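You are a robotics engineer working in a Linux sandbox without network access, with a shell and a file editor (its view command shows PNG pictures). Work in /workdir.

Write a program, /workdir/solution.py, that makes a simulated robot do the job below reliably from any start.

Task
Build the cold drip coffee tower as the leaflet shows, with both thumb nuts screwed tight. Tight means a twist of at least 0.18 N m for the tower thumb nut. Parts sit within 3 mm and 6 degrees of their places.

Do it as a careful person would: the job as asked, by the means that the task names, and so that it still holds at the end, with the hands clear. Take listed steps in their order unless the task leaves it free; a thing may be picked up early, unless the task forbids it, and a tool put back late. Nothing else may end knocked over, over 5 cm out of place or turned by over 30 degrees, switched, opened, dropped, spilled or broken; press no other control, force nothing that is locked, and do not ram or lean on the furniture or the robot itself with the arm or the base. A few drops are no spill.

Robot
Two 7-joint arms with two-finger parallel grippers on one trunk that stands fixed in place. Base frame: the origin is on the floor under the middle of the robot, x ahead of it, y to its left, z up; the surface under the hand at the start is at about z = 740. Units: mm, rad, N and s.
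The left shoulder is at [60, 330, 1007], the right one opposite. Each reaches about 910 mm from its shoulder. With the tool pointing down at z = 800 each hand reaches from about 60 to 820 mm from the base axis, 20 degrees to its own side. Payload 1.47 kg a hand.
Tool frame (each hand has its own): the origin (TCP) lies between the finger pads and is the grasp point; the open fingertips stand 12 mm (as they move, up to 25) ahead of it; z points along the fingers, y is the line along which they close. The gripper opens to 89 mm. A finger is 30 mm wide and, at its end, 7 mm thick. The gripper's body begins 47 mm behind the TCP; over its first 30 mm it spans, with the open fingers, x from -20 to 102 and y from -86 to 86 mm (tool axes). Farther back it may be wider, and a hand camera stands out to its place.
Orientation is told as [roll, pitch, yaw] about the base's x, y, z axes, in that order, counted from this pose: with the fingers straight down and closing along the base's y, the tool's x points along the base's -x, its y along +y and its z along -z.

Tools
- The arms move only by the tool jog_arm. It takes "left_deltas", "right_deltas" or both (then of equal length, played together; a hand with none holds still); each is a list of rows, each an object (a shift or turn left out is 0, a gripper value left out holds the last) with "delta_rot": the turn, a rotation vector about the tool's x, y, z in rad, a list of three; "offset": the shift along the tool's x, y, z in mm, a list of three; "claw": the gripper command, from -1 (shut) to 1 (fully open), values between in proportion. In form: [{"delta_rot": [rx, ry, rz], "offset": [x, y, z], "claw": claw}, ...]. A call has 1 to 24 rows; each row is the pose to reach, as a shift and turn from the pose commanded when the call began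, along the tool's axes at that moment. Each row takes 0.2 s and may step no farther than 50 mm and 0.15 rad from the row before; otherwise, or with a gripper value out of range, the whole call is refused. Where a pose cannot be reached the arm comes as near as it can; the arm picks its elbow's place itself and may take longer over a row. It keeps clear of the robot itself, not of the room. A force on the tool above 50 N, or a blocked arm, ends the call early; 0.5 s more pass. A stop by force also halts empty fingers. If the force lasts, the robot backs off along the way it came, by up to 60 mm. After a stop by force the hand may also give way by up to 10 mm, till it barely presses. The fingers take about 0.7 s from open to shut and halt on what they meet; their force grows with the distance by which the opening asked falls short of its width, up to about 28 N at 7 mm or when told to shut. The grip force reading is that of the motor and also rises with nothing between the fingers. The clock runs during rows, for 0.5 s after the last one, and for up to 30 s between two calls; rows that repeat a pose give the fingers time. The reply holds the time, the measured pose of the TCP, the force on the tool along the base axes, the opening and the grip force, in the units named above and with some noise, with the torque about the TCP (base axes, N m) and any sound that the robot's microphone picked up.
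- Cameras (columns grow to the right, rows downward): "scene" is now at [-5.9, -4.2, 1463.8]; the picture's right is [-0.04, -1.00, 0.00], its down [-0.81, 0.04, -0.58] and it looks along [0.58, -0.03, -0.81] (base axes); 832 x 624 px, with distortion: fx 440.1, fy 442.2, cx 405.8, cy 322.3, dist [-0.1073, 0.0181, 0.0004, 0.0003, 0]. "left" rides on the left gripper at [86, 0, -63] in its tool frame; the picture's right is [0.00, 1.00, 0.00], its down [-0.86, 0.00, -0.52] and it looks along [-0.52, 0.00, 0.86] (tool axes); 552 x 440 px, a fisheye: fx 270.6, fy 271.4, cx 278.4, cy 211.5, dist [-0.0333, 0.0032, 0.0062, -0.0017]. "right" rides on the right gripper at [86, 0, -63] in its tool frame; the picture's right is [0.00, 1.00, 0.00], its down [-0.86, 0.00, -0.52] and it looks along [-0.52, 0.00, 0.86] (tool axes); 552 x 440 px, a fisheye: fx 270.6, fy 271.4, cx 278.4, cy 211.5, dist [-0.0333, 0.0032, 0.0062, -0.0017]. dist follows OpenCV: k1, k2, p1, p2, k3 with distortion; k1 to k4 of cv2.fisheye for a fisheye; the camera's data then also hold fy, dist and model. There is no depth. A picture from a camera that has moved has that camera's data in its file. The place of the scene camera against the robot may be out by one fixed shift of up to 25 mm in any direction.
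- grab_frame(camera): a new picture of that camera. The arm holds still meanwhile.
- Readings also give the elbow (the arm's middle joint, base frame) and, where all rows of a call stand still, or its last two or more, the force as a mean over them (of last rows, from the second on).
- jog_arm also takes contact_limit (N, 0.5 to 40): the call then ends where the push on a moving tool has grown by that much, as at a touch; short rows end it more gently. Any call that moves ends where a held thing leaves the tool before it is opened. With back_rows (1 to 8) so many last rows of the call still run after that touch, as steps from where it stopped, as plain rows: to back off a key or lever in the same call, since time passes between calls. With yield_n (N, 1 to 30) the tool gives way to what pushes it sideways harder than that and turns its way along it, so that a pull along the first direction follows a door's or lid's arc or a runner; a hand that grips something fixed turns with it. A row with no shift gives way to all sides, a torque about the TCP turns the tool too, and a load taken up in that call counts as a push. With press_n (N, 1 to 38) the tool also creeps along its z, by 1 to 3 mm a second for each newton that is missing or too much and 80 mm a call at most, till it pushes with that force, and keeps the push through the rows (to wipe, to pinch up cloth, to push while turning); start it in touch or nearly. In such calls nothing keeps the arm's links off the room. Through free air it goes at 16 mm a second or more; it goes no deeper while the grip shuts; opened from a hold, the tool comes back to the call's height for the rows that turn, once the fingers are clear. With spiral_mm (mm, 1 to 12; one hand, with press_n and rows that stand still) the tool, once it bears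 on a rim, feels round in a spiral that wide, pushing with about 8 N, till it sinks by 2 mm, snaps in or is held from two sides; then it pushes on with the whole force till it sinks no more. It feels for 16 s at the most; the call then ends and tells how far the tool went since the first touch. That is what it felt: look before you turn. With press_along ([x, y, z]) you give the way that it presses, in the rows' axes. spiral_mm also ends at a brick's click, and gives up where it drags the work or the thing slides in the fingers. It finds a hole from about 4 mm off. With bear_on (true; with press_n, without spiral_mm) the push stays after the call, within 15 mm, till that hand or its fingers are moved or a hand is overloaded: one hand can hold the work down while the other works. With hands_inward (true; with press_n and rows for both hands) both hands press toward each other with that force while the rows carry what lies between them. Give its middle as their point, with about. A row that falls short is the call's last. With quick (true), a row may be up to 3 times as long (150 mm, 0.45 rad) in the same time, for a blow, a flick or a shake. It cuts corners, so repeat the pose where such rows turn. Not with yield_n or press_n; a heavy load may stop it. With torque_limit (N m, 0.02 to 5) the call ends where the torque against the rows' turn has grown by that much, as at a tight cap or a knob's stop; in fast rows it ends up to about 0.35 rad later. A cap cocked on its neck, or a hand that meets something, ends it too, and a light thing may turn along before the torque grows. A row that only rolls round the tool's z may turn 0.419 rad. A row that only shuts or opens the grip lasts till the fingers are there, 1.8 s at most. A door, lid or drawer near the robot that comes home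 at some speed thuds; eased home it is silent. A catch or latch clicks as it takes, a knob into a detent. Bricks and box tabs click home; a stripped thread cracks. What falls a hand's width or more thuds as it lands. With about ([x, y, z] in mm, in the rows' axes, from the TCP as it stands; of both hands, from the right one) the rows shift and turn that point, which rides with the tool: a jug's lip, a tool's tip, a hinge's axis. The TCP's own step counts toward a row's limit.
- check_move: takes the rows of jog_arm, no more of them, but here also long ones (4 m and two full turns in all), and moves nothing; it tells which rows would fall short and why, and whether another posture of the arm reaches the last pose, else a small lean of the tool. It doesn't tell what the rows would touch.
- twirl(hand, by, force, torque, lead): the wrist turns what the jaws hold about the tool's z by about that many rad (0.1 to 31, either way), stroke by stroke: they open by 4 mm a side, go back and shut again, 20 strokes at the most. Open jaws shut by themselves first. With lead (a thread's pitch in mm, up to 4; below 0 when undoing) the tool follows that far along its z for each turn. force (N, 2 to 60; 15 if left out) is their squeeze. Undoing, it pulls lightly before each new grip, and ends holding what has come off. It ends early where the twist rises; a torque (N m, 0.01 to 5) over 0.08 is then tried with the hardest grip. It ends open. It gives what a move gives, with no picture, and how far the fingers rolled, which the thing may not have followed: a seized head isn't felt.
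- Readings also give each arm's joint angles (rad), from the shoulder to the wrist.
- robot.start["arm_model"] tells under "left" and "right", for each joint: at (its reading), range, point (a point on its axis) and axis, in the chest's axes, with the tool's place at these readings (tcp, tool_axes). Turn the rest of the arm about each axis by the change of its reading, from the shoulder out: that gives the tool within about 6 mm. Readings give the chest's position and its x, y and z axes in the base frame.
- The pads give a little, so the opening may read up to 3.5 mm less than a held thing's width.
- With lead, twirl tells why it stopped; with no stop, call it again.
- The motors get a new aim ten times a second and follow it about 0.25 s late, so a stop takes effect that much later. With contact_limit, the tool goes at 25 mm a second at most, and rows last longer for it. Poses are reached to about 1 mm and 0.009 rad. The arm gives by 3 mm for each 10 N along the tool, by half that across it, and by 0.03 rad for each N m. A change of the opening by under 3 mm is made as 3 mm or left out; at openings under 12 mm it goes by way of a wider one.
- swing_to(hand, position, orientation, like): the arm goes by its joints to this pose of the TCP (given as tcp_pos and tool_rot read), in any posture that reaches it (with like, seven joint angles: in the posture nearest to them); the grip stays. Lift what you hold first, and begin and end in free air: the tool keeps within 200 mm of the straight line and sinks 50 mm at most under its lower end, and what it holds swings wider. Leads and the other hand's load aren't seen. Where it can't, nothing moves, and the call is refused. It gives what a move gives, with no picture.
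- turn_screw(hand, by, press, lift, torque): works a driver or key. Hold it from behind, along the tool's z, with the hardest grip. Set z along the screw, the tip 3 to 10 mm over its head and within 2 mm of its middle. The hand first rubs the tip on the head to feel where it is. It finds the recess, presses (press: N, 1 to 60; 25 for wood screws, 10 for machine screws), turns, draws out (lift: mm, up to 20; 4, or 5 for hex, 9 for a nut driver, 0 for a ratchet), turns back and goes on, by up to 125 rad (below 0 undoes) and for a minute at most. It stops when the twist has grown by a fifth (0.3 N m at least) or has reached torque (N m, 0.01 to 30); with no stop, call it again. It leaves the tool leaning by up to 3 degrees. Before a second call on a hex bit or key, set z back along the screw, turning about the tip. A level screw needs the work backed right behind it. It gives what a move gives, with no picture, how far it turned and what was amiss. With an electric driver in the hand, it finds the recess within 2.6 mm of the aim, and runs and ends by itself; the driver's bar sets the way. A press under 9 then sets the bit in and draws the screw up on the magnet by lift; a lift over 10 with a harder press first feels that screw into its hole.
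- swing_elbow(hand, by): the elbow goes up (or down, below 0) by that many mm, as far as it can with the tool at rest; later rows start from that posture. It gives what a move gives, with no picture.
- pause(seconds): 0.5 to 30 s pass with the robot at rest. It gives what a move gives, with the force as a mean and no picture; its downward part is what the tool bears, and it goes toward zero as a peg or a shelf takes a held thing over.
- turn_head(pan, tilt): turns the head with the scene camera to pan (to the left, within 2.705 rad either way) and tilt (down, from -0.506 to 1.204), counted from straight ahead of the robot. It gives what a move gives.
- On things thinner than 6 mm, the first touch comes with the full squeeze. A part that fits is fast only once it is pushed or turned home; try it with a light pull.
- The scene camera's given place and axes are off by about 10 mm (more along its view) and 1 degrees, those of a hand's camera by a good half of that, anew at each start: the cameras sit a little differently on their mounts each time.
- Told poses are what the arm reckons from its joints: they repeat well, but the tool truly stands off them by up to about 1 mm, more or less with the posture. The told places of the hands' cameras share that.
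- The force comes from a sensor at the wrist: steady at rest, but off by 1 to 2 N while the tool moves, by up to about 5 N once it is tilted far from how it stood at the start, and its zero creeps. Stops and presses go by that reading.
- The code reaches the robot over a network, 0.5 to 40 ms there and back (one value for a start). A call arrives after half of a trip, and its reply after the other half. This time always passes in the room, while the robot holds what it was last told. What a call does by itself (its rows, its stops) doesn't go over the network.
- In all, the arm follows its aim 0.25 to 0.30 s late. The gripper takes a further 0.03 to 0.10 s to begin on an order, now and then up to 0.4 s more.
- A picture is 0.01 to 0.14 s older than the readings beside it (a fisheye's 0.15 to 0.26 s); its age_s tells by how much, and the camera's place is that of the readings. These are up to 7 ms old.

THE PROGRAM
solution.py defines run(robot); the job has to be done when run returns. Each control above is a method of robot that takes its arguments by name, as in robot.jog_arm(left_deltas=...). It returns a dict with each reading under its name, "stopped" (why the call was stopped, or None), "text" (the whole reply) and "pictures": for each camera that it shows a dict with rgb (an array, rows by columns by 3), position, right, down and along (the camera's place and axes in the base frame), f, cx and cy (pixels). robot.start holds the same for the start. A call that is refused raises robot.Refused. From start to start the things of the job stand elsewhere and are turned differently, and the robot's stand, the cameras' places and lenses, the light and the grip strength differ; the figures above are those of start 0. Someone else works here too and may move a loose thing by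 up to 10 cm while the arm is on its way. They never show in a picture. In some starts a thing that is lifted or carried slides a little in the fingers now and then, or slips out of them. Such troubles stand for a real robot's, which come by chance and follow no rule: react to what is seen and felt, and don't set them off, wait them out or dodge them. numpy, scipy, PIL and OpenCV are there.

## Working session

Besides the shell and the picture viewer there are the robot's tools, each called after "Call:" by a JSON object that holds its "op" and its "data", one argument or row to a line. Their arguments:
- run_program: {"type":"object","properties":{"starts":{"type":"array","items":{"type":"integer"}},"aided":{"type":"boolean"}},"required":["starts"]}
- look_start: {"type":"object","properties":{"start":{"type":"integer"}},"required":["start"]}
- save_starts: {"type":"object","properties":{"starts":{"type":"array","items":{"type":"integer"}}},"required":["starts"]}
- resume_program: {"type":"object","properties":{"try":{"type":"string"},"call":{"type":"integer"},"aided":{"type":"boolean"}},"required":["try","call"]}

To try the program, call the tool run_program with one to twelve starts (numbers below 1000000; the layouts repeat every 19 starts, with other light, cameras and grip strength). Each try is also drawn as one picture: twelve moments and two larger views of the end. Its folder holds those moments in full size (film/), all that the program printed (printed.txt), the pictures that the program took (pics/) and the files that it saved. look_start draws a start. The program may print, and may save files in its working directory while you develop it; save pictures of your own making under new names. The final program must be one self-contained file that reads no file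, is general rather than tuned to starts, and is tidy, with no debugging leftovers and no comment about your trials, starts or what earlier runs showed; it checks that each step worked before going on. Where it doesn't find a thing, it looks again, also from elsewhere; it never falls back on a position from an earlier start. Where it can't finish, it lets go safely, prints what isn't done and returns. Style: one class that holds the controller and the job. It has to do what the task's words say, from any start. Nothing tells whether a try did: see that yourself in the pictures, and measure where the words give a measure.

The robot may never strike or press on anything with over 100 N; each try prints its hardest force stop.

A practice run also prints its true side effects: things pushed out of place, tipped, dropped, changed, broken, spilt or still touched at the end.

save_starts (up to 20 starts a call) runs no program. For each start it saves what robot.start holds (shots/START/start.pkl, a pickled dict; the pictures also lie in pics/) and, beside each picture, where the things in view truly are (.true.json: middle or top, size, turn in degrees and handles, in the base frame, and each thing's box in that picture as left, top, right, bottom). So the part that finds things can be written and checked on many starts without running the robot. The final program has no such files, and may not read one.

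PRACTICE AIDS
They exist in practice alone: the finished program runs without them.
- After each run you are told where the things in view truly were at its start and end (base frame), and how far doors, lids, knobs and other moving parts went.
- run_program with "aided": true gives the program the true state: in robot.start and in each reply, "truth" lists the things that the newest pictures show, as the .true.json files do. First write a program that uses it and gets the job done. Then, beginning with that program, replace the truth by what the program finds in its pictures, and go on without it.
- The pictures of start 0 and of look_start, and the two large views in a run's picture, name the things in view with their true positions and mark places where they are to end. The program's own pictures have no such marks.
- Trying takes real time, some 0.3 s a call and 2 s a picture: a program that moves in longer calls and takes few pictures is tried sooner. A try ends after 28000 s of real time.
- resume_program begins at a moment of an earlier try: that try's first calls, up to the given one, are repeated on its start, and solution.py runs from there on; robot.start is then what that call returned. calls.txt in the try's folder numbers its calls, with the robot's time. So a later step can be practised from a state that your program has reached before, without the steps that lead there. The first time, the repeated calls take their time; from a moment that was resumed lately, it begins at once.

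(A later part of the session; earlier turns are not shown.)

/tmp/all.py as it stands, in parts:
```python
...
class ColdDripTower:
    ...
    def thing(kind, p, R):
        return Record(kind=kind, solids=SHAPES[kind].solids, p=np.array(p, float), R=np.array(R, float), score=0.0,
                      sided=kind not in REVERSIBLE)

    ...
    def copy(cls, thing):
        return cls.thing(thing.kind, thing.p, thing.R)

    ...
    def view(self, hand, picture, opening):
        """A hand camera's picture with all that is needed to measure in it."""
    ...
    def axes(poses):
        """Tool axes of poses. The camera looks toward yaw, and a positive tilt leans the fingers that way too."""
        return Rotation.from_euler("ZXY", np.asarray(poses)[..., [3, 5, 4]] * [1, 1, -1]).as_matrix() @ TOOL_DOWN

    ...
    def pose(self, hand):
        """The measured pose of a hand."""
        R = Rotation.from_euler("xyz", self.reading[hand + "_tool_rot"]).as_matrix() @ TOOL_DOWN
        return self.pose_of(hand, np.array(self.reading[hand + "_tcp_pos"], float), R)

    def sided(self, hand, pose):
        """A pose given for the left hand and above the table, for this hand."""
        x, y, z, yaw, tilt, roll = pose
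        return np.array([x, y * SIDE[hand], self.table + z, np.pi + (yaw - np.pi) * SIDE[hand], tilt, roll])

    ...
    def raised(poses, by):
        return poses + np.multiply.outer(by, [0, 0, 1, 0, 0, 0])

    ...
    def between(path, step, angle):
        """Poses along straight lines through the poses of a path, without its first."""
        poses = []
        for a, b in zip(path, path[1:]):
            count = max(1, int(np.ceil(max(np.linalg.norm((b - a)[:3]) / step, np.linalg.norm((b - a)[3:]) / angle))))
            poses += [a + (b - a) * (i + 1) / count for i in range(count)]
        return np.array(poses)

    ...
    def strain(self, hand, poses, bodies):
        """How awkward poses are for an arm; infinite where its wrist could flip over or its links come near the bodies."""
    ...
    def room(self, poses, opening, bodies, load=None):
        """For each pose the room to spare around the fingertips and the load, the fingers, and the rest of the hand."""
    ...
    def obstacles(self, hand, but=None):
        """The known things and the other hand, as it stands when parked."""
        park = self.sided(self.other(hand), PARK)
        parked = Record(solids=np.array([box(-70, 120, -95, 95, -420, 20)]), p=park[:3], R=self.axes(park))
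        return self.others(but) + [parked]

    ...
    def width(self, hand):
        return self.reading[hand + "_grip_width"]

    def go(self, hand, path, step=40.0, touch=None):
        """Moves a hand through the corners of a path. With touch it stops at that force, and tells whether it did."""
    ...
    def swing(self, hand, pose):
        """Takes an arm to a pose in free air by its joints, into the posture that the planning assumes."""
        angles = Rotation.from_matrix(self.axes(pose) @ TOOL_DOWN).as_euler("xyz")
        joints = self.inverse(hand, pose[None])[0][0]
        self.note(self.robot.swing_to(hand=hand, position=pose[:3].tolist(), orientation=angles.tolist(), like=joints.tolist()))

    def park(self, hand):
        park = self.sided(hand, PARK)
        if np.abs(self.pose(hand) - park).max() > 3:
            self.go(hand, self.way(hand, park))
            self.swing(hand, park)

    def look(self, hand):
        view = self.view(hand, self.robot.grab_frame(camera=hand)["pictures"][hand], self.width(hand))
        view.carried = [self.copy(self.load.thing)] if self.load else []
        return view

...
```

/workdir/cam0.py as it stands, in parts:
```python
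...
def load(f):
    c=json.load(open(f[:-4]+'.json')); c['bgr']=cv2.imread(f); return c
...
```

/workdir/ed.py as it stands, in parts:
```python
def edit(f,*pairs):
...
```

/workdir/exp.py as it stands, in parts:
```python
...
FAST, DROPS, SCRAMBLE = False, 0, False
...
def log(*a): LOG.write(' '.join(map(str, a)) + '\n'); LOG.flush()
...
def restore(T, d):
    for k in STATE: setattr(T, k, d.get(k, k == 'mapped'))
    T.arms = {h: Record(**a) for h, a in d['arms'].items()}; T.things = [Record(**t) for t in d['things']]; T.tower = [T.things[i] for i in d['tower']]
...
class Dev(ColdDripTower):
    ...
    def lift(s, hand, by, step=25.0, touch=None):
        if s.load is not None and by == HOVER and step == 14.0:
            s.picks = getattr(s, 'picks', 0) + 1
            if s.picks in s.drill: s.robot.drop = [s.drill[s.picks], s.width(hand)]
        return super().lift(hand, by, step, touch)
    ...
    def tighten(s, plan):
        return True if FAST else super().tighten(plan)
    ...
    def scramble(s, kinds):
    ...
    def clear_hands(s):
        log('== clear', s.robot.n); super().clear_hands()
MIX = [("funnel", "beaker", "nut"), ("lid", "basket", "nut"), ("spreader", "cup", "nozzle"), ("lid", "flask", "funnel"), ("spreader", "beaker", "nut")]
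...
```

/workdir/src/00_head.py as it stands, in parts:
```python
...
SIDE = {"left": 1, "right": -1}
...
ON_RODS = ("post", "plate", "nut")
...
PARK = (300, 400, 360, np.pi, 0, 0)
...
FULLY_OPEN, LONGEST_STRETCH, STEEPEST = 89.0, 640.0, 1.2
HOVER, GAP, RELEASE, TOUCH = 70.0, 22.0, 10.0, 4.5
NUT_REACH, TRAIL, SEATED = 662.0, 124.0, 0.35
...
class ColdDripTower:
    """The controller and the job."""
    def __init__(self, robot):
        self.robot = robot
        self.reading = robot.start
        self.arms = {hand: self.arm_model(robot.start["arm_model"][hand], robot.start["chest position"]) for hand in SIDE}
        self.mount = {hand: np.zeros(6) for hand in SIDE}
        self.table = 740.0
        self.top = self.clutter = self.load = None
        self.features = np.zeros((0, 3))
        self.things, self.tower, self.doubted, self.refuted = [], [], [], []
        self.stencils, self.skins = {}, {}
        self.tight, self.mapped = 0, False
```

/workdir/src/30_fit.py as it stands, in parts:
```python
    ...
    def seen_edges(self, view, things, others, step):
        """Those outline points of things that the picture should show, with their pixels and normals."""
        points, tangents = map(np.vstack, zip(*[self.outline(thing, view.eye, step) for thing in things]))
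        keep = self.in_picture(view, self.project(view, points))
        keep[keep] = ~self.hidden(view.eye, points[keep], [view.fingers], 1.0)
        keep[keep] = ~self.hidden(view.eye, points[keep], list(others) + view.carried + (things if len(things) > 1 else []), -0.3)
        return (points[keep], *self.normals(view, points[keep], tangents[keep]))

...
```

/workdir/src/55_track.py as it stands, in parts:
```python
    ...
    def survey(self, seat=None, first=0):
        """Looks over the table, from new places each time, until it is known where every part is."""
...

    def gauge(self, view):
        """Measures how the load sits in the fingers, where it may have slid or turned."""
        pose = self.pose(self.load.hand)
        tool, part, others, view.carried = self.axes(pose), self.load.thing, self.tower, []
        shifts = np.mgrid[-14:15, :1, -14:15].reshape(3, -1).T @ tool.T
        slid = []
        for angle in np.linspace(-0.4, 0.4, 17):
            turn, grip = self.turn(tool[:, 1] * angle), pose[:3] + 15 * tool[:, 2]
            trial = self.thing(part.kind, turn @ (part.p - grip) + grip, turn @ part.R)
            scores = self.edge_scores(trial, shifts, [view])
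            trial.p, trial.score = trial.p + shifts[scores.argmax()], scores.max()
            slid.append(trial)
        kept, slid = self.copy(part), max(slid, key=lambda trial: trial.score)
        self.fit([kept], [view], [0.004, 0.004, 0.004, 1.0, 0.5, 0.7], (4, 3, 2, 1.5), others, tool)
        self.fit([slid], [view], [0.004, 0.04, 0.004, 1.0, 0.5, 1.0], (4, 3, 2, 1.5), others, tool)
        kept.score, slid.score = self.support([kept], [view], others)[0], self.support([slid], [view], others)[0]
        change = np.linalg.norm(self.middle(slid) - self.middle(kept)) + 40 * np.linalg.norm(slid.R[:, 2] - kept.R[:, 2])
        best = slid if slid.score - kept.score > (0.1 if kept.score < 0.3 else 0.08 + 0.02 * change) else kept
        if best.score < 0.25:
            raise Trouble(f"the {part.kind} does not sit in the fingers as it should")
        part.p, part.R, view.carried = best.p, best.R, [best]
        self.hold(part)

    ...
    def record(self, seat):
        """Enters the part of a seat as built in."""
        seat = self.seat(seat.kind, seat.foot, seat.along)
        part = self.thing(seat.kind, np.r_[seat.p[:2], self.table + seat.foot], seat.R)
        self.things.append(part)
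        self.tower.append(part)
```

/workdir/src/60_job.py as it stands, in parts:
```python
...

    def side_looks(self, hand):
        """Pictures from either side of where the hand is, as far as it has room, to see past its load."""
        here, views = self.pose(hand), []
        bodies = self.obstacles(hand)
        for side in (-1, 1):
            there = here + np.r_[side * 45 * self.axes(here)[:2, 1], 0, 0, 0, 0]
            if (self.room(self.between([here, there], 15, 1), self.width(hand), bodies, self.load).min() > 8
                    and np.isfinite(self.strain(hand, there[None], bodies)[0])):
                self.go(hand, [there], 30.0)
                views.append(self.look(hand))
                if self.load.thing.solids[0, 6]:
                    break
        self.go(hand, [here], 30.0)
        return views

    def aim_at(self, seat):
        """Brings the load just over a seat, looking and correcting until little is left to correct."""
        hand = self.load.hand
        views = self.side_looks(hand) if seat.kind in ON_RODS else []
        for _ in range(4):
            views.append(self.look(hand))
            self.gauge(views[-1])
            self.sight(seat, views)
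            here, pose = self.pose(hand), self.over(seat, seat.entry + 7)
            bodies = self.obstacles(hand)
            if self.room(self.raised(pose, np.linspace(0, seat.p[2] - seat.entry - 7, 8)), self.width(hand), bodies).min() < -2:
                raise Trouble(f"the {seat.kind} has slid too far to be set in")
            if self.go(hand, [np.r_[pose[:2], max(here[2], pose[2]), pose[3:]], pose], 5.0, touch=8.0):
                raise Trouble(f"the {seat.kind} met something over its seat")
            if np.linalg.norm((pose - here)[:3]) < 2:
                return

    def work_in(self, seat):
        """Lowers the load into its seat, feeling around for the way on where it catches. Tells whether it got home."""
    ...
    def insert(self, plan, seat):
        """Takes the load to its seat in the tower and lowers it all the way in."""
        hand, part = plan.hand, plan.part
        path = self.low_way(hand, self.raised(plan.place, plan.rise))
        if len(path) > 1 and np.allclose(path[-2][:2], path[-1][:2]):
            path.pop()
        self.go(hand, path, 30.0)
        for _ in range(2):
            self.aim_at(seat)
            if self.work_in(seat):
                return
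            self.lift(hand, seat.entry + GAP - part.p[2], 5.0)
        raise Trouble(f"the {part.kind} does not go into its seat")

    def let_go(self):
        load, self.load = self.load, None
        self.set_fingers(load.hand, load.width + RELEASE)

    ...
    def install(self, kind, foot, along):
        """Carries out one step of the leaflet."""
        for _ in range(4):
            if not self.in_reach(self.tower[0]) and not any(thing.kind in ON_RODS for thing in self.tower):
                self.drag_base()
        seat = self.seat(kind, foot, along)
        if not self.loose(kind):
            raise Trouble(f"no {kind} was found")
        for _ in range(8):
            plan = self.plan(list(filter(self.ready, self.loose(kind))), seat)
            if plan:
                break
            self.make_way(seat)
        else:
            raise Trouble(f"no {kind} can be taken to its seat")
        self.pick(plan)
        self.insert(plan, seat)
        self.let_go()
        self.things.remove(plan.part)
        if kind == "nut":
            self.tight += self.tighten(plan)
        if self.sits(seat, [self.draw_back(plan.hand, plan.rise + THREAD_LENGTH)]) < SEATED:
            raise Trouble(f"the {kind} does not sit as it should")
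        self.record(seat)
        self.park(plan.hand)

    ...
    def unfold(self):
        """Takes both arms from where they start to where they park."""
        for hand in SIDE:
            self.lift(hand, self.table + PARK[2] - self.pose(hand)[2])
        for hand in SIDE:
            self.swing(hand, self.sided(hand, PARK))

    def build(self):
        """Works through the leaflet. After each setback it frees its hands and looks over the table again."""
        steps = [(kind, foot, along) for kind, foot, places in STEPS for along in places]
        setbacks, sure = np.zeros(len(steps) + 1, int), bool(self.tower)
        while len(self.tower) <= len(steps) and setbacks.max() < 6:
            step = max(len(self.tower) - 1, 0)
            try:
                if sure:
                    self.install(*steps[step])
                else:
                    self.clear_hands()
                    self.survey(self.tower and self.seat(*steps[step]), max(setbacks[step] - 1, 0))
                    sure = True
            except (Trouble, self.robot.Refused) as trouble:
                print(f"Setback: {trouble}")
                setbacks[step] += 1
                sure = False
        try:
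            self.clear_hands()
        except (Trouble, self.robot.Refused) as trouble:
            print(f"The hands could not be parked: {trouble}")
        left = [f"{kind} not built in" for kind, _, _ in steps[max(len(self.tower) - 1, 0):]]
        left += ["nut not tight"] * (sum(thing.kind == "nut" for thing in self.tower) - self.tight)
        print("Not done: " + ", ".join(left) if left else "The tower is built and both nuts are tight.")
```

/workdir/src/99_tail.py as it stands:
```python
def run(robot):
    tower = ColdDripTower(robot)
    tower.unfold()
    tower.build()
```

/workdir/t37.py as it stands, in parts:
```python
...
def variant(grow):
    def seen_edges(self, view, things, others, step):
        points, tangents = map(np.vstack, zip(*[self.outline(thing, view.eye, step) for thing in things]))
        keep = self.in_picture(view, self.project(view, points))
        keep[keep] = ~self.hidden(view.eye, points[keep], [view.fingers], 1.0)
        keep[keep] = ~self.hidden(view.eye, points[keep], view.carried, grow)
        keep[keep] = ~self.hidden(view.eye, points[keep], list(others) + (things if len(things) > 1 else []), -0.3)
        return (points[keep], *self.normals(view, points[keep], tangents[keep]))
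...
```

```bash
cd /workdir && cat exp.py build.sh t38.py; cat end023.txt | head -30; cat st.py pk.py
```

```text
# ======================= development only =======================
import os, pickle, sys, time, traceback
FAST, DROPS, SCRAMBLE = False, 0, False
import resource
class Enough(BaseException): pass
class Counter:
    def __init__(s, robot, n): s._r, s.n, s.start, s.Refused = robot, n, robot.start, robot.Refused
    def __getattr__(s, name):
        f = getattr(s._r, name)
        def call(**kw):
            s.n += 1
            if name == 'jog_arm' and s.__dict__.get('drop') is not None:
                for row in [v for k, v in kw.items() if k.endswith('_deltas')][0]:
                    s.drop[0] -= 1
                    if s.drop[0] == 0: row['claw'] = min(2 * (s.drop[1] + 8) / 89 - 1, 1); LOG.write('!! FORCED DROP\n')
                    if s.drop[0] == -2: row['claw'] = -1.0
                if s.drop[0] <= -2: s.drop = None
            r = f(**kw); s.last = r
            for t in r.get('truth', []) if name == 'grab_frame' else (): s.__dict__.setdefault('seen', {})[t['name'], tuple(np.round(np.array(t['centre']) / 8))] = t
            if name == 'check_move': LOG.write(f"   #{s.n} check {r['text'][:150]!r}\n")
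            elif name != 'grab_frame':
                h = kw.get('hand') or [k for k in kw if k.endswith('_deltas')][0][:-7]
                LOG.write(f"   #{s.n} {name} {h[0]} t{r['t']:.0f} {r[h+'_tcp_pos']} {r[h+'_tool_rot']} F{r[h+'_contact_force']} w{r[h+'_grip_width']} {kw.get('contact_limit','')} {(r['stopped'] or '')[:60]}"+(f" q{r[h+'_joint angles']}" if name=='swing_to' or not kw.get('contact_limit') else '')+"\n")
            else: s.pics = s.__dict__.get('pics', 0) + 1; LOG.write(f"   #{s.n} pic {kw['camera']} no.{s.pics}\n")
            LOG.flush()
            return r
        return call
def log(*a): LOG.write(' '.join(map(str, a)) + '\n'); LOG.flush()
def plain(x):
    if isinstance(x, Record): return {'__rec__': {k: plain(v) for k, v in vars(x).items()}}
    return x
STATE = ('mount', 'table', 'top', 'clutter', 'features', 'tight', 'mapped')
def dump(T):
    return dict({k: getattr(T, k) for k in STATE}, arms={h: vars(a) for h, a in T.arms.items()}, things=[vars(t) for t in T.things], tower=[T.things.index(t) for t in T.tower])
def restore(T, d):
    for k in STATE: setattr(T, k, d.get(k, k == 'mapped'))
    T.arms = {h: Record(**a) for h, a in d['arms'].items()}; T.things = [Record(**t) for t in d['things']]; T.tower = [T.things[i] for i in d['tower']]
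def short(t): return f"{t.kind}{np.round(t.p,1)}t{np.degrees(np.arccos(np.clip(t.R[2,2],-1,1))):.1f}"
class Dev(ColdDripTower):
    def install(s, kind, foot, along):
        log(f"== {kind} {foot} {along} call {s.robot.n} real {time.time()-T0:.0f}"); print(kind[:3], end=' ')
        s.save(); super().install(kind, foot, along)
    def save(s):
        d = dump(s)
        if os.path.exists('clutter.pkl'): d['clutter'] = None
        else: pickle.dump(s.clutter.astype(np.float32) if s.clutter is not None else None, open('clutter.pkl', 'wb')); d['clutter'] = None
        pickle.dump(d, open(f'state_{s.robot.n}.pkl', 'wb'))
    def lift(s, hand, by, step=25.0, touch=None):
        if s.load is not None and by == HOVER and step == 14.0:
            s.picks = getattr(s, 'picks', 0) + 1
            if s.picks in s.drill: s.robot.drop = [s.drill[s.picks], s.width(hand)]
        return super().lift(hand, by, step, touch)
    def aim_at(s, seat):
        if s.robot.__dict__.get('drop') and s.robot.drop[0] > 0: s.robot.drop = None
        super().aim_at(seat)
    def survey(s, *a):
        log('== survey', s.robot.n); s.robot.seen = {}
        if s.tower: s.save()
        super().survey(*a)
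        log('truth', ' '.join(f"{t['name'].split()[-1]}{t['centre']}t{t['tilt']}" for t in s.robot.seen.values() if t['tilt'] > 1 or t['foot_top_z'][0] > 745 or t['foot_top_z'][0] < 700))
        log('found', ' '.join(f"{short(t)}s{getattr(t,'score',0):.2f}" for t in s.things), 'missing', [k for k in SHAPES if s.missing(k)], s.table)
    def pick(s, p):
        s.before = None
        log(f"pick {p.hand} {short(p.part)} tilt {np.degrees(p.grasp.tilt):.0f} grasp {p.grasp.p.round(1)} open {p.opening} pick {p.pick.round(2)} place {p.place.round(2)}"); super().pick(p)
    def support(s, things, views, others=()):
        r = super().support(things, views, others); who = sys._getframe(1).f_code.co_name
        if who == 'measure': who = sys._getframe(2).f_code.co_name
        if who in ('confirm', 'gauge', 'fit_tower', 'sits', 'moved_near'): log(f"  {who} {short(things[0])} s{r[0]:.2f} n{r[1]}")
        return r
    def look(s, hand):
        v = super().look(hand)
        if s.tower: pickle.dump(dict(things=[vars(t).copy() for t in s.things], mount=s.mount, opening=v.opening, tower=[s.things.index(t) for t in s.tower]), open(f'look_{s.robot.pics}.pkl', 'wb'))
        return v
    def gauge(s, view):
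        a = s.load.p.copy(); super().gauge(view); log(f"  load {s.load.p.round(1)} change {(s.load.p-a).round(1)}")
    def sight(s, seat, views):
        super().sight(seat, views); log(f"  seat {seat.p.round(1)} yaw {s.yaw(seat):.3f}")
    def sink(s, foot, step):
        r = super().sink(foot, step); log(f"  sink to {foot:.1f} -> {s.load.thing.p.round(1)} {r}"); return r
    def tighten(s, plan):
        return True if FAST else super().tighten(plan)
    def sits(s, seat, views):
        if FAST and seat.kind == 'nut': seat = Record(**dict(vars(seat), foot=seat.foot + 7))
        r = super().sits(seat, views); return r
    def attempt(s, f):
        for _ in range(4):
            try: return f()
            except (Trouble, s.robot.Refused) as e:
                print(f'Setback: {e}')
                try: s.clear_hands(); s.survey()
                except (Trouble, s.robot.Refused) as e: print(f'Setback2: {e}'); s.clear_hands(); s.survey()
    def scramble(s, kinds):
        s.survey()
        for kind in kinds:
            keep, n = LEANS.get(kind, (90,)), SHAPES[kind].count
            if not s.loose(kind): continue
            last = lambda: s.loose(kind)[-1]
            for lean in (108,) if kind in ('funnel', 'spreader') else (125,) if kind == 'lid' else (101, 165):
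                LEANS[kind] = (lean,); log('== SCRAMBLE', kind, lean); s.save()
                def tip():
                    part = last(); found = s.plan_righting(part)
                    if not found: return log('!! cannot scramble')
                    s.pick(found[0]); s.set_down(found[1:]); s.things.remove(part); s.survey()
                if s.loose(kind): s.attempt(tip)
            LEANS[kind] = keep; log('== RIGHT', kind)
            if kind == 'nut':
                other = s.loose('nut')[0]; ready = s.ready; s.ready = lambda p: p is not other
                s.attempt(lambda: s.install('nut', 192, -ROD_X)); s.ready = ready; continue
            for _ in range(5):
                if not s.loose(kind) or s.tilt(last()) < 5: break
                s.save()
                if not s.attempt(lambda: s.ready(last()) and s.relocate(last()) or s.right(last())): log('!! cannot right'); break
            log('== DONE', s.loose(kind) and short(last()))
    def clear_hands(s):
        log('== clear', s.robot.n); super().clear_hands()
MIX = [("funnel", "beaker", "nut"), ("lid", "basket", "nut"), ("spreader", "cup", "nozzle"), ("lid", "flask", "funnel"), ("spreader", "beaker", "nut")]
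def run(robot):
    global LOG, T0, print
    LOG, T0 = open('log.txt', 'w'), time.time(); np.set_printoptions(suppress=True, linewidth=200)
    import builtins
    said = []
    def print(*a, **k):
        builtins.print(*a, **k); k or log('!!', *a); k or said.append(a)
        if not k and (said[-2:] == [a, a] and 'slipped' not in a[0] or time.time() - T0 > 5000): raise Enough()
    rng = np.random.default_rng(int(abs(robot.start['left_tcp_pos'][0] * 1000 + robot.start['right_tcp_pos'][1] * 10)))
    Dev.drill = {int(i): int(rng.integers(3, 24)) for i in rng.choice(np.arange(1, 17 + DROPS), DROPS, replace=False)}
    try:
        if 'arm_model' in robot.start and robot.start['t'] == 0: T = Dev(Counter(robot, 0)); T.unfold(); T.scramble(MIX[int(rng.integers(99)) % len(MIX)]) if SCRAMBLE else T.build()
        else:
            d, n = open('/workdir/resume.txt').read().split(); st = pickle.load(open(f'/workdir/runs/{d}/state_{n}.pkl', 'rb'))
            st['clutter'] = pickle.load(open(f'/workdir/runs/{d}/clutter.pkl', 'rb'))
            robot.start = dict(pickle.load(open('/workdir/shots/0/start.pkl', 'rb')), **robot.start)
            T = Dev(Counter(robot, int(n))); restore(T, st); T.build()
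    except Enough: pass
    except Exception:
        log(traceback.format_exc()); raise
    log('real', round(time.time() - T0), 'cpu', round(time.process_time()), 'rss', resource.getrusage(resource.RUSAGE_SELF).ru_maxrss // 1024, 'began', round(T0) % 100000)
#!/bin/bash
cd /workdir; cat src/*.py > solution.py; [ "$1" = exp ] && cat exp.py >> solution.py; python -m py_compile solution.py && wc -l solution.py
import re,sys,numpy as np,collections
np.set_printoptions(precision=2,suppress=True,linewidth=200)
run=sys.argv[1]
H=dict(beaker='base',funnel='beaker',p1='base',cup='p1',basket='cup',spreader='basket',p2='base',nozzle='p2',flask='nozzle',lid='flask')
vec=lambda l:np.array(re.search(r'\[(.*?)\]',l)[1].split(),float)
by=collections.defaultdict(list)
for line in open(f'end{run}.txt'):
    w=line.split(); E={k:np.array(v.split(','),float) for k,v in zip(w[1::2],w[2::2])}; last={}
    for l in open(f'runs/{run}_start{w[0]}/log.txt'):
        if l.startswith('== ') and l.split()[1] in list(H)+['plate','post','nut']: k=l.split()[1]; k={'plate97':'p1','plate182':'p2'}.get(k+l.split()[2],k); cur=last[k]={}
        if l.startswith('pick'): cur['yaw']=float(re.search(r'place \[(.*)\]',l)[1].split()[3]); cur['hand']=l.split()[1]
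        if l.startswith('  seat'): cur['seat']=vec(l)[:2]
        if l.startswith('  fit_tower') and last: cur['base']=vec(l)[:2]
        if l.startswith('  sink'): cur['sink']=vec(l)[:2]
        if l.startswith('  sits'): cur.setdefault('sits',vec(l)[:2]) if 'sink' in cur else 0
    for k,h in H.items():
        if k in E and h in E:
            c=last[k]; a=c['yaw']; R=np.array([[np.cos(a),np.sin(a)],[-np.sin(a),np.cos(a)]]); d=E[k]-E[h]
            by[k].append(np.r_[R@d,d,R@(c['sink']-c['seat']),R@(c['sits']-c['sink']),np.linalg.norm(E[k]-E['base']),R@(c['seat']-c['base']),R@(E[h]-E['base'])])
print('true offset from holder (tool frame) | base frame | sink-seat | sits-sink | dist from axis | seen holder offset | true holder offset')
for k,v in by.items(): v=np.array(v); print(k.ljust(9),len(v),v.mean(0),'sd',v.std(0)[:2],'max',v[:,8].max().round(1))
v=np.vstack([by[k] for k in ('funnel','cup','basket','spreader','nozzle','flask','lid')]); print(v.mean(0),v.std(0)); print('corr seen/true holder offset',np.corrcoef(v[:,9],v[:,11])[0,1],np.corrcoef(v[:,10],v[:,12])[0,1])
print('corr true vs sits-seat',[np.corrcoef(v[:,i],v[:,4+i]+v[:,6+i])[0,1] for i in (0,1)],'vs sink-seat',[np.corrcoef(v[:,i],v[:,4+i])[0,1] for i in (0,1)])
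19 base 509,-48 beaker 508,-48 funnel 509,-48 cup 508,-47 basket 508,-47 spreader 507,-47 nozzle 509,-48 flask 510,-48 lid 510,-48 p1 508,-47 p2 509,-47
20 base 610,-150 beaker 610,-150 funnel 611,-150 cup 611,-149 basket 612,-149 spreader 612,-150 nozzle 611,-150 flask 612,-150 lid 612,-150 p1 610,-149 p2 611,-150
25 base 579,-116 beaker 579,-116 funnel 579,-116 cup 580,-115 basket 581,-114 nozzle 578,-115 flask 579,-115 lid 579,-115 p1 580,-115 p2 578,-116
28 base 439,-157 beaker 440,-158 funnel 440,-158 cup 441,-157 basket 441,-157 spreader 442,-156 nozzle 439,-158 flask 439,-158 lid 439,-158 p1 440,-157 p2 439,-158
30 base 482,121 beaker 483,121 funnel 483,121 nozzle 483,121 flask 483,121 lid 484,121 p1 483,122 p2 483,122
31 base 622,53 beaker 623,53 funnel 624,53 cup 622,52 basket 623,52 spreader 623,51 nozzle 623,54 flask 623,54 lid 623,54 p1 622,53 p2 623,54
32 base 531,26 beaker 532,26 funnel 533,26 cup 532,27 basket 531,28 spreader 532,28 nozzle 531,25 flask 531,25 lid 531,25 p1 532,27 p2 531,26
33 base 452,74 beaker 453,74 funnel 453,74 cup 453,75 basket 453,75 spreader 454,76 nozzle 452,74 flask 452,74 lid 453,73 p1 453,74 p2 452,75
34 base 575,73 beaker 576,73 funnel 576,72 cup 577,72 spreader 578,72 nozzle 577,72 flask 577,72 lid 576,73 p1 576,73 p2 576,73
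35 base 564,62 beaker 565,63 funnel 565,63 cup 563,63 spreader 563,63 nozzle 563,63 flask 563,63 lid 563,64 p1 564,63 p2 564,63
36 base 447,2 beaker 446,1 funnel 445,1 cup 446,2 basket 447,2 spreader 447,1 nozzle 447,1 flask 447,0 lid 448,0 p1 446,2 p2 447,1
37 base 635,-18 beaker 635,-18 funnel 634,-18 cup 635,-17 basket 634,-18 spreader 634,-18 nozzle 635,-18 flask 635,-18 lid 635,-18 p1 635,-17 p2 634,-17
import sys,glob,re,numpy as np
for d in sorted(glob.glob(f'runs/{sys.argv[1]}_*')):
    L=open(d+'/log.txt').read().split('\n'); out=[]; cur=None
    for l in L:
        if l.startswith('pick'):
            w=l.split(); cur=dict(n=w[2].split('[')[0][:4]+':'+w[1][0]+re.search(r'tilt (\S+)',l)[1],sinks=0,x=''); out.append(cur)
        elif cur is None: continue
        elif l.startswith('  sink'): cur['sinks']+=1
        elif l.startswith('  load'):
            c=np.array(re.search(r'change \[(.*)\]',l)[1].split(),float)
            if np.abs(c).max()>1.8: cur['x']+=f' slid{c.tolist()}'
        elif l.startswith('  sits') or l.startswith('  confirm') or l.startswith('  fit_tower'):
            s=float(re.search(r' s(\S+)',l[10:])[1])
            if s<.4: cur['x']+=f' {l.split()[0][:4]}{s}'
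        elif l.startswith('!!'): cur['x']+=' !!'+l[12:42]
    print(d[5:],L[-2][:10],' '.join(c['n']+(f"*{c['sinks']}" if c['sinks']>4 else '')+(f"<{c['x'].strip()}>" if c['x'] else '') for c in out))
import sys,glob,re,numpy as np
lim=int(sys.argv[2]) if len(sys.argv)>2 else 6
for d in sorted(glob.glob(f'runs/{sys.argv[1]}_*')):
    L=open(d+'/log.txt').read().split('\n'); B=[]; 
    for l in L:
        if l.startswith('pick'): B.append([l])
        elif B: B[-1].append(l)
    for b in B:
        S=[l for l in b if l.startswith('  sink')]
        if len(S)>lim:
            v=lambda l:np.array(re.search(r'\[(.*?)\]',l)[1].split(),float)
            seats=[(v(l)[:2].tolist(),l.split('yaw')[1].strip()) for l in b if l.startswith('  seat')]
            print(d[5:],b[0].split('[')[0][5:],re.search(r'tilt (\S+)',b[0])[1],'pics',[l.split('no.')[1] for l in b if ' pic ' in l],'plan',re.search(r'place \[(.*)',b[0])[1].split()[:2],'seats',seats)
            print('    fit',[l.split()[-2:] for l in b if l.startswith('  fit_tower')][:4],'sits',[l[7:] for l in b if l.startswith('  sits')])
            s0=v(S[0]); print('    ',' '.join(f"{(v(l)-s0)[0]:.1f},{(v(l)-s0)[1]:.1f},{v(l)[2]:.0f}" for l in S[:26]))
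```

```bash
cd /workdir && cp -r src src_bak8 && cat > /tmp/e.py <<'EOF'
from ed import edit
edit('src/60_job.py',
 (('    def side_looks(self, hand):','    def aim_at(self, seat):'),
'''    def side_looks(self, hand):
        """Pictures from beside where the hand is, as far as it has room, to see past its load."""
        here, views = self.pose(hand), []
        bodies, is_round = self.obstacles(hand), self.load.thing.solids[0, 6]
        for side in (-1, 1):
            for offset in (45,) if is_round else (110, 80, 45):
                there = here + np.r_[side * offset * self.axes(here)[:2, 1], 0, 0, 0, 0]
                if (self.room(self.between([here, there], 15, 1), self.width(hand), bodies, self.load).min() > 8
                        and np.isfinite(self.strain(hand, there[None], bodies)[0])):
                    self.go(hand, [there], 30.0)
                    views.append(self.look(hand))
                    break
            if views and is_round:
                break
        self.go(hand, [here], 30.0)
        return views

'''))
EOF
cat ed.py; sed -n 1,5p /tmp/e.py >/dev/null
```

```text
def edit(f,*pairs):
    f='/workdir/'+f; s=open(f).read()
    for a,b in pairs:
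        if isinstance(a,tuple):
            i=s.index(a[0]); a=s[i:s.index(a[1],i)] if a[1] else s[i:]
        assert s.count(a)==1,(f,s.count(a),a[:70])
        s=s.replace(a,b)
    open(f,'w').write(s)
```

```bash
cd /workdir && cat >> /tmp/e.py <<'EOF'
edit('src/60_job.py',
 ('    def aim_at(self, seat):','    def aim_at(self, seat, faith):'),
 ('''            self.gauge(views[-1])
''','''            self.gauge(views[-1], faith)
'''),
 ('''        for _ in range(2):
            self.aim_at(seat)
            if self.work_in(seat):
                return
''','''        for faith in (1.0, 0.0):
            self.aim_at(seat, faith)
            if self.work_in(seat):
                return
'''),
 ('''    def let_go(self):
''','''    def centre(self, seat):
        """Uses the play in a seat to bring the load toward the tower's axis, so that offsets do not add up in a stack."""
        hand, part = self.load.hand, self.load.thing
        miss = (self.tower[0].p - part.p)[:2]
        if np.linalg.norm(miss) > PLAY / 2:
            here = self.pose(hand)
            there = here + np.r_[miss * min(PLAY / np.linalg.norm(miss), 1), 0, 0, 0, 0]
            self.go(hand, [self.raised(here, 2.0), self.raised(there, 2.0), self.raised(there, 0.5)])
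        seat.p[:2] = (seat.p + part.p)[:2] / 2

    def let_go(self):
'''),
 ('''        self.insert(plan, seat)
        self.let_go()
''','''        self.insert(plan, seat)
        if kind not in ON_RODS:
            self.centre(seat)
        self.let_go()
'''),
 ('''        """Takes both arms from where they start to where they park."""
        for hand in SIDE:
            self.lift(hand, self.table + PARK[2] - self.pose(hand)[2])
        for hand in SIDE:
            self.swing(hand, self.sided(hand, PARK))
''','''        """Takes both arms from where they start to where they park."""
        for hand in SIDE:
            self.lift(hand, self.table + PARK[2] - self.pose(hand)[2])
        for hand in SIDE:
            self.swing(hand, self.sided(hand, PARK))
        self.unfolded = True
'''),
 ('''                else:
                    self.clear_hands()
                    self.survey(''','''                elif not self.unfolded:
                    self.unfold()
                else:
                    self.clear_hands()
                    self.survey('''),
)
edit('src/99_tail.py',('''    tower = ColdDripTower(robot)
    tower.unfold()
    tower.build()''','''    ColdDripTower(robot).build()'''))
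edit('src/00_head.py',('self.tight, self.mapped = 0, False','self.tight, self.unfolded, self.mapped = 0, False, False'),
 ('HOVER, GAP, RELEASE, TOUCH = 70.0, 22.0, 10.0, 4.5','HOVER, GAP, RELEASE, TOUCH, PLAY = 70.0, 22.0, 10.0, 4.5, 1.0'))
edit('src/55_track.py',
 ('''    def gauge(self, view):
        """Measures how the load sits in the fingers, where it may have slid or turned."""''',
  '''    def gauge(self, view, faith=1.0):
        """Measures how the load sits in the fingers. With less faith it is sooner taken to have slid or turned."""'''),
 ('kept.score > (0.1 if kept.score < 0.3 else 0.08 + 0.02 * change) else','kept.score > faith * (0.1 if kept.score < 0.3 else 0.08 + 0.02 * change) else'),
 ('''        """Enters the part of a seat as built in."""
        seat = self.seat(seat.kind, seat.foot, seat.along)
''','''        """Enters the part of a seat as built in."""
'''))
edit('src/30_fit.py',
 ('''[view.fingers], 1.0)
''','''[view.fingers] + view.carried, 1.0)
'''),
 ('list(others) + view.carried + (things','list(others) + (things'))
edit('exp.py',('''    def aim_at(s, seat):''','''    def aim_at(s, seat, faith):'''),('super().aim_at(seat)','super().aim_at(seat, faith)'),
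 ('def gauge(s, view):','def gauge(s, view, faith=1.0):'),('super().gauge(view)','super().gauge(view, faith)'),
 ("T.unfold(); T.scramble(MIX[int(rng.integers(99)) % len(MIX)]) if SCRAMBLE else T.build()","(T.unfold(), T.scramble(MIX[int(rng.integers(99)) % len(MIX)])) if SCRAMBLE else T.build()"),
 ("restore(T, st); T.build()","restore(T, st); T.unfolded = True; T.build()"),
 ("    def tighten(s, plan):","    def centre(s, seat):\n        a = s.load.thing.p.copy(); super().centre(seat); log(f'  centre {a.round(1)} -> {s.load.thing.p.round(1)} axis {s.tower[0].p.round(1)}')\n    def tighten(s, plan):"))
EOF
PYTHONPATH=. python /tmp/e.py && ./build.sh exp && cat src/35_find.py
```

```text
1984 solution.py
    # ------------------------------------------------------------------ finding things

    def colour_volume(self, views, images, layers):
        """For each voxel over the table, the share of the views that show each colour of their images there."""
        x, y = np.meshgrid(*[np.arange(a, b, VOXEL, dtype=np.float32) for a, b in zip(*AREA)], indexing="ij")
        volume = np.zeros((images[0].shape[2] - 1,) + x.shape + (layers,), np.float16)
        for layer in range(layers):
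            grid = np.dstack([x, y, np.full_like(x, self.table + VOXEL * (layer + 0.5))])
            total = sum(self.sample(image, self.project(view, grid)) / np.float32(255) for view, image in zip(views, images))
            volume[..., layer] = np.moveaxis(total[..., :-1] / np.maximum(total[..., -1:], min(2.5, len(views))), 2, 0)
        return volume

    def silhouettes(self, view, things, grow):
        """One where things, each grown by that much, cover the picture."""
        covered = np.zeros(view.rgb.shape[:2], np.uint8)
        for thing in things:
            for solid in thing.solids + grow * np.array([0, 0, 0, 1, 1, 1, 0]):
                pixels = self.project(view, self.skin(solid[None], 12.0) @ thing.R.T + thing.p)
                cv2.fillConvexPoly(covered, cv2.convexHull(np.int32(pixels)), 1)
        return covered

    def rest_pose(self, kind, tilt, yaw):
        """A thing of that kind lying at that tilt on the plane z = 0, with its middle over the origin."""
        thing = self.thing(kind, np.zeros(3), self.turn(UP * yaw) @ self.turn([0, np.radians(tilt), 0]))
        thing.p -= np.r_[self.middle(thing)[:2], self.lowest(thing)]
        return thing

    def lowest(self, thing):
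        centre, axes, half, is_round = self.gather([thing])
        up = np.abs(axes[:, 2])
        sideways = np.where(is_round, np.hypot(up[:, 0], up[:, 1]) * half[:, 0], (up[:, :2] * half[:, :2]).sum(1))
        return (centre[:, 2] - sideways - up[:, 2] * half[:, 2]).min()

    def stencil(self, kind, tilt, yaw):
        """Voxels, counted from the spot that it rests on, inside a thing and in a shell around it."""
        if (kind, tilt, yaw) not in self.stencils:
            voxels = np.mgrid[-14:15, -14:15, 0:LAYERS].reshape(3, -1).T
            gap = self.distance((voxels + [0, 0, 0.5]) * VOXEL, [self.rest_pose(kind, tilt, yaw)])
            order = np.random.default_rng(0).permutation
            self.stencils[kind, tilt, yaw] = order(voxels[gap < -0.5])[:160], order(voxels[(gap > 3) & (gap < 9)])[:240]
        return self.stencils[kind, tilt, yaw]

    def floor(self, spots, but=None):
        """Height of what a part would stand on at these spots: the table, or a flat thing that lies on it."""
        height = np.full(len(spots), self.table)
        for thing in self.things:
            *_, length, width, half_height, is_round = thing.solids[0]
            if not is_round and thing is not but and thing not in self.tower[1:]:
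                local = (spots[:, :2] - thing.p[:2]) @ thing.R[:2, :2]
                height[(np.abs(local) < [length, width]).all(1)] = self.table + 2 * half_height
        return height

    def edge_scores(self, thing, shifts, views):
        """How well the edges of the views follow a thing's outline when it is moved by each of the shifts."""
        total, count = np.zeros(len(shifts)), 30
        for view in views:
            points, pixels, normals = self.seen_edges(view, [thing], [], 7.0)
            if len(points):
                total += self.alignment(view, self.project(view, np.float32(points + shifts[:, None])), normals).sum(1)
                count += len(points)
        return total / count

    def round_guesses(self, kind, tilts, views, volume, lift=0.0):
        """Poses at which a round part matches a patch of its colour and the edges around it."""
        shape, guesses = SHAPES[kind], []
        volume = np.pad(np.float32(volume[COLOUR_INDEX[shape.colour]]), ((14, 14), (14, 14), (0, 6)))
        stride, flat = np.array(volume.strides) // volume.itemsize, volume.ravel()
        patches, count = ndimage.label(ndimage.uniform_filter(volume, 3).max(2)[14:-14, 14:-14] > 0.3)
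        for cells in (np.argwhere(patches == i + 1) for i in range(count)):
            spots = AREA[0] + cells * VOXEL
            cells, spots = cells[self.over_table(spots, 0)], spots[self.over_table(spots, 0)]
            spots = np.c_[spots, np.maximum(self.floor(spots), self.table + lift)]
            first = (cells + 14) @ stride[:2] + np.round((spots[:, 2] - self.table) / VOXEL).astype(int)
            for tilt in tilts if len(cells) > 4 else ():
                yaws = np.arange(0, np.pi if kind in REVERSIBLE else 2 * np.pi, np.pi / 18) if tilt % 180 else [0.0]
                scores = np.zeros((len(yaws), len(cells)))
                for yaw, score in zip(yaws, scores):
                    inside, shell = (flat[first[:, None] + voxels @ stride].mean(1) for voxels in self.stencil(kind, tilt, yaw))
                    likely = (inside > 0.3) & (inside > shell + 0.05)
                    if likely.any():
                        thing = self.rest_pose(kind, tilt, yaw)
                        thing.p += spots[likely].mean(0)
                        shifts = spots[likely] - spots[likely].mean(0)
                        score[likely] = (inside - shell)[likely] / 2 + self.edge_scores(thing, shifts, self.best_views(thing, views, 7))
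                for _ in range(shape.count):
                    i, j = np.unravel_index(scores.argmax(), scores.shape)
                    if scores[i, j] > 0.3:
                        guesses.append(self.rest_pose(kind, tilt, yaws[i]))
                        guesses[-1].p += spots[j]
                        guesses[-1].score = scores[i, j]
                        scores[:, np.linalg.norm(spots - spots[j], axis=1) < 20] = 0
        return sorted(guesses, key=lambda thing: -thing.score)[:2 * shape.count + len(tilts)]

    def flat_guesses(self, kind, views):
        """Poses at which the top face of an oblong thing matches edges and colour at its height."""
        shape = SHAPES[kind]
        length, width, half_height = shape.solids[0, 3:6]
        x, y = np.meshgrid(*[np.arange(a, b, 2, dtype=np.float32) for a, b in zip(*AREA)])
        grid = np.dstack([x, y, np.full_like(x, self.table + 2 * half_height)])
        total = np.zeros(x.shape + (4,), np.float32)
        for view in views:
            pixels = self.project(view, grid)
            colour, free = self.sample(self.colours(view)[..., [COLOUR_INDEX[shape.colour], -1]], pixels).transpose(2, 0, 1) / 255
            edges = self.edge_field(cv2.GaussianBlur(self.sample(view.smooth, pixels), (0, 0), 0.8), 4.0)
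            total += np.dstack([edges * free[..., None], colour, free])
        field = total[..., :3] / np.maximum(total[..., 3:], min(2.5, len(views)))
        u, v = np.meshgrid(*[np.arange(-124, 125, 2.0)] * 2)
        yaws, scores, guesses = np.zeros(x.shape), np.full(x.shape, -1.0), []
        for yaw in np.arange(0, np.pi, np.pi / 60):
            along, across = np.abs(u * np.cos(yaw) + v * np.sin(yaw)) - length, np.abs(v * np.cos(yaw) - u * np.sin(yaw)) - width
            ends, sides = (np.abs(along) < 1.5) & (across < -2), (np.abs(across) < 1.5) & (along < -2)
            rim, face = ends / ends.sum() * 0.3 - sides / sides.sum() * 0.7, np.maximum(along, across) < 0
            kernels = rim * np.cos(2 * yaw), rim * np.sin(2 * yaw), 0.5 * face / face.sum()
            score = sum(cv2.filter2D(field[..., i], -1, kernels[i], borderType=cv2.BORDER_CONSTANT) for i in range(3))
            yaws[score > scores], scores = yaw, np.maximum(score, scores)
        for _ in range(shape.count + 3):
            i = np.unravel_index(scores.argmax(), scores.shape)
            guesses.append(self.thing(kind, [x[i], y[i], self.table], self.turn(UP * yaws[i])))
            scores[np.hypot(x - x[i], y - y[i]) < 25] = -1
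        return guesses

    def stray_guesses(self, kind, views):
        """Poses, at any lean and height, at which a part fills a patch of its colour that no known thing accounts for."""
        shape, guesses = SHAPES[kind], []
        alike = [thing for thing in self.things if SHAPES[thing.kind].colour == shape.colour]
        images = [self.colours(view)[..., [COLOUR_INDEX[shape.colour], -1]] * (1 - self.silhouettes(view, alike, 1.5))[..., None] for view in views]
        volume = np.float32(self.colour_volume(views, images, 72)[0])
        smooth = ndimage.uniform_filter(volume, 3)
        cells = np.argwhere(smooth > 0.15)
        spots = np.r_[AREA[0], self.table + VOXEL / 2] + cells * VOXEL
        ceiling = self.table + np.where(np.linalg.norm((spots - self.tower[0].p)[:, :2], axis=1) < 130, 300, 110)
        if len(cells):
            taken = (self.gap(spots + 20 * UP, [], 20.0) < 5) | (self.distance(spots, self.things, 10.0) < 4)
            smooth[tuple(cells[taken | ~self.over_table(spots, 0) | (spots[:, 2] > ceiling)].T)] = 0
        for _ in range(3):
            peak = np.unravel_index(smooth.argmax(), smooth.shape)
            if smooth[peak] > 0.25:
                patches = ndimage.label(smooth > 0.65 * smooth[peak])[0]
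                guesses += self.fillings(kind, volume, np.argwhere(patches == patches[peak]).mean(0))
                smooth[ndimage.binary_dilation(patches == patches[peak], iterations=6)] = 0
        for thing in guesses + guesses:
            self.loosen(thing, views)
        return [thing for thing in sorted(guesses, key=lambda thing: -thing.score)[:40] if self.plausible(thing)][:3]

    def fillings(self, kind, volume, cell):
        """Poses, climbed to from all sides, in which a part fills the colour volume around a cell."""
        shape, rng, poses = SHAPES[kind], np.random.default_rng(0), []
        cloud = rng.uniform(-1, 1, (20000, 3)) * (np.r_[shape.solids[:, 3:5].max(0), shape.height / 2] + 9)
        gap = self.distance(cloud, [self.thing(kind, -UP * shape.height / 2, np.eye(3))])
        cloud = np.vstack([cloud[gap < -0.5][:100], cloud[(gap > 3) & (gap < 9)][:100]]).T / VOXEL
        stout = 1.4 < shape.height / shape.radius < 2.8
        for R in Rotation.random(40, rng).as_matrix():
            middle = cell
            for spread in np.outer(np.linspace(1, 0.1, 10), np.arange(60) > 0)[..., None]:
                turns = self.turn(rng.normal(0, 0.06 if stout else 0.4, (60, 3)) * spread) @ R
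                middles = middle + rng.normal(0, 2, (60, 3)) * spread
                share = ndimage.map_coordinates(volume, (turns @ cloud + middles[..., None]).transpose(1, 0, 2), order=1)
                best = (share[:, :100].sum(1) - share[:, 100:].sum(1)).argmax()
                R, middle = turns[best], middles[best]
            poses.append(self.thing(kind, np.r_[AREA[0], self.table + VOXEL / 2] + middle * VOXEL - R[:, 2] * shape.height / 2, R))
        return poses

    def measure(self, thing, views, shift, reaches):
        """Fits a loose thing to the views, free to move as it can on its support. Gives its edges' support."""
        others, views = self.others(thing), self.best_views(thing, views, 7)
        tipped = np.hypot(*thing.R[:2, 2]) > 0.03
        frame = self.turn(UP * np.arctan2(thing.R[1, 2], thing.R[0, 2]))
        turn = 0.03 * shift if tipped or not thing.solids[0, 6] else 1e-4
        self.fit([thing], views, [1e-4, 0.015 * shift if tipped else 1e-4, turn, shift, shift, 0.15 * shift], reaches, others, frame)
        return self.support([thing], views, others)[0]

    def loosen(self, thing, views):
        """Lets a thing take any lean and height where the views speak for it, as when it has fallen on another."""
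        trial, others = self.copy(thing), self.others(thing)
        views = self.best_views(thing, views, 7)
        self.fit([trial], views, [0.15, 0.15, 0.1, 6, 6, 8], (7, 5, 4, 3, 2, 1.5), others)
        trial.score = self.support([trial], views, others)[0]
        if trial.score > thing.score + 0.05 and self.lowest(trial) > self.table - 4:
            thing.p, thing.R, thing.score = trial.p, trial.R, trial.score

    def parting(self, thing, others):
        """How near a thing comes to the others, up to 60 mm."""
        return self.distance(self.skin(thing.solids, 6.0) @ thing.R.T + thing.p, others).min()

    def plausible(self, thing):
        """Whether a thing would be borne by something, and neither reach well into a known one nor lie in the clutter."""
        def inside(a, b):
            points = self.skin(a.solids, 8.0) @ a.R.T + a.p
            return (self.distance(np.vstack([points, (points + self.middle(a)) / 2]), [b], 10.0) < -2.5).mean() > 0.08
        near = [other for other in self.others(thing) if np.linalg.norm(other.p - thing.p) < 260]
        return ((self.lowest(thing) < self.table + 26 or self.parting(thing, near) < 4)
                and self.gap(self.middle(thing)[None] + 20 * UP, [], 20.0)[0] > 0
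                and not any(inside(thing, other) or inside(other, thing) for other in near))

    def bluer_on_top(self, thing, views):
        """Whether the upper end of a glass looks bluer than the lower one, as it does when that is its floor."""
        disc, leads = self.skin(np.array([cylinder(20, 0, 0)]), 4.0), []
        ends = np.stack([disc, disc + UP * SHAPES[thing.kind].height]) @ thing.R.T + thing.p
        for view in self.best_views(thing, views, 9):
            red, _, blue = np.log(self.sample(view.smooth, self.project(view, ends)) + 8).transpose(2, 0, 1)
            leads.append(np.diff((blue - red).mean(1)))
        return len(leads) > 0 and np.median(leads) > 0

    def adopt(self, guesses, views, least):
        """Takes over, best first, the guesses at missing things whose edges have at least that support in the views."""
        def merit(thing):
            refuted = any(other.kind == thing.kind and np.linalg.norm(self.middle(other) - self.middle(thing)) < 12 for other in self.refuted)
            far = min(np.linalg.norm((thing.p - arm.points[0])[:2]) for arm in self.arms.values()) > 850
            return thing.score + 0.03 * (thing.R[2, 2] > 0.99) - 0.1 * far - 0.3 * refuted

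        if self.tower:
            guesses += [self.flipped(thing) for thing in guesses if thing.sided and thing.solids[0, 6]]
        for thing in guesses:
            thing.score = self.measure(thing, views, 4.0, (4, 3, 2))
            if self.tower:
                self.loosen(thing, views)
        for thing in sorted(guesses, key=merit, reverse=True):
            if self.missing(thing.kind) and self.plausible(thing) and self.measure(thing, views, 2.0, (2, 1.5)) > least:
                if thing.kind == "beaker" and self.bluer_on_top(thing, views):
                    self.flip(thing)
                self.things.append(thing)

    def find(self, views):
        """Adds to the known things those that are missing and that the views show."""
        def missing(is_round):
            return [kind for kind, shape in SHAPES.items() if self.missing(kind) and shape.solids[0, 6] == is_round]

        def strays(kind):
            return self.stray_guesses(kind, views) if self.tower and SHAPES[kind].band else []

        volume = self.colour_volume(views, [self.colours(view) for view in views], LAYERS)
        if self.top is None:
            self.top = self.table_edges(np.float32(volume[COLOUR_INDEX["table"], :, :, 0]))
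        self.adopt([thing for kind in missing(False) for thing in self.flat_guesses(kind, views) + strays(kind)], views, 0.38)
        if not self.tower:
            self.adopt([thing for kind in missing(True) for thing in self.round_guesses(kind, [0], views, volume)], views, 0.45)
        self.adopt([thing for kind in missing(True)
                    for thing in self.round_guesses(kind, (0,) + SHAPES[kind].rests, views, volume) + strays(kind)], views, 0.3)
        self.adopt([thing for kind in missing(True) for lift in (11, 22)
                    for thing in self.round_guesses(kind, [0], views, volume, lift)], views, 0.38)

    def map_clutter(self, views):
        """Maps what else stands on the table: the space around its foot that no clear sight line passes through."""
        voxels = np.float32(CLUTTER_LOW + self.table * UP + CLUTTER_STEP * np.moveaxis(np.mgrid[:60, :168, :28], 0, -1))
        sights = np.zeros(voxels.shape[:3])
        for view in views:
            clear = (self.colours(view)[..., COLOUR_INDEX["table"]] > 100) | self.silhouettes(view, self.things, 4.0)
            clear = cv2.morphologyEx(clear, cv2.MORPH_OPEN, np.ones((7, 7))) * (self.colours(view)[..., -1] / np.float32(255))
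            sights += self.sample(clear, self.project(view, voxels.reshape(len(voxels), -1, 3))).reshape(sights.shape)
        solid = sights < 0.8
        feet = solid[..., :2].all(2) & self.over_table(voxels[:, :, 0].reshape(-1, 3), 25).reshape(solid.shape[:2])
        solid &= (ndimage.distance_transform_edt(~ndimage.binary_opening(feet, np.ones((3, 3)))) * CLUTTER_STEP < 90)[..., None]
        solid &= ~self.before_leaflet(voxels)
        solid = np.pad(ndimage.binary_opening(solid, np.ones((2, 2, 2))), ((0, 0), (0, 0), (0, 8)))
        if solid.any():
            self.clutter = (ndimage.distance_transform_edt(~solid) - 0.5) * CLUTTER_STEP

    def before_leaflet(self, points):
        """Which points lie in front of the leaflet: the plane that holds most of the features above the table."""
        marks = self.features[(np.abs(self.features - [750, 0, self.table + 170]) < [300, 700, 150]).all(1)]
        on_plane = np.zeros(len(marks), bool)
        for a, b, c in marks[np.random.default_rng(0).integers(len(marks), size=(300, 3))] if len(marks) else ():
            trial = np.cross(b - a, c - a)
            if abs(trial[0]) > 0.6 * np.linalg.norm(trial):
                trial /= -np.sign(trial[0]) * np.linalg.norm(trial)
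                if (np.abs((marks - a) @ trial) < 4).sum() > on_plane.sum():
                    on_plane, origin, normal = np.abs((marks - a) @ trial) < 4, a, trial
        if on_plane.sum() < 60:
            return np.zeros(points.shape[:-1], bool)
        return ((points - origin) @ normal > 4) & (np.abs(points[..., 1] - np.median(marks[on_plane, 1])) < 340)

    @staticmethod
    def table_edges(share):
        """The left, near and right edge of the table as outward normal and offset: where its colour ends along a line."""
        share = ndimage.gaussian_filter(np.pad(share, 4), 1.0)
        spots = AREA[0] + VOXEL * (np.indices(share.shape).reshape(2, -1).T - 4)
        slopes, edges = np.stack(np.gradient(share), -1).reshape(-1, 2), []
        for side in np.pi / 2 * np.arange(1, 4):
            lines = []
            for angle in side + np.linspace(-0.2, 0.2, 41):
                normal = np.array([np.cos(angle), np.sin(angle)])
                drops = np.bincount(np.int32((spots @ normal + 2000) / VOXEL + 0.5), -slopes @ normal)
                lines.append((drops.max(), *normal, 2000 - VOXEL * drops.argmax()))
            edges.append(max(lines)[1:])
        return np.array(edges)

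    def over_table(self, spots, margin):
        """Which spots lie that far inside the edges of the table."""
        return (spots[:, :2] @ self.top[:, :2].T + self.top[:, 2]).max(1) < -margin

    def refute(self, thing):
        """Forgets a thing, and makes it less likely to be taken to be in that place again."""
        self.things.remove(thing)
        self.refuted.append(thing)

    def known(self, kind):
        return [thing for thing in self.things if thing.kind == kind]

    def others(self, *things):
        """The known things besides these and the load."""
        return [other for other in self.things if other not in things and not (self.load and other is self.load.thing)]

    def loose(self, kind=None):
        """The things, or those of one kind, that are neither held nor part of the tower."""
        return [thing for thing in self.others(*self.tower) if kind in (None, thing.kind)]

    def missing(self, kind):
        return SHAPES[kind].count - len(self.known(kind))
```

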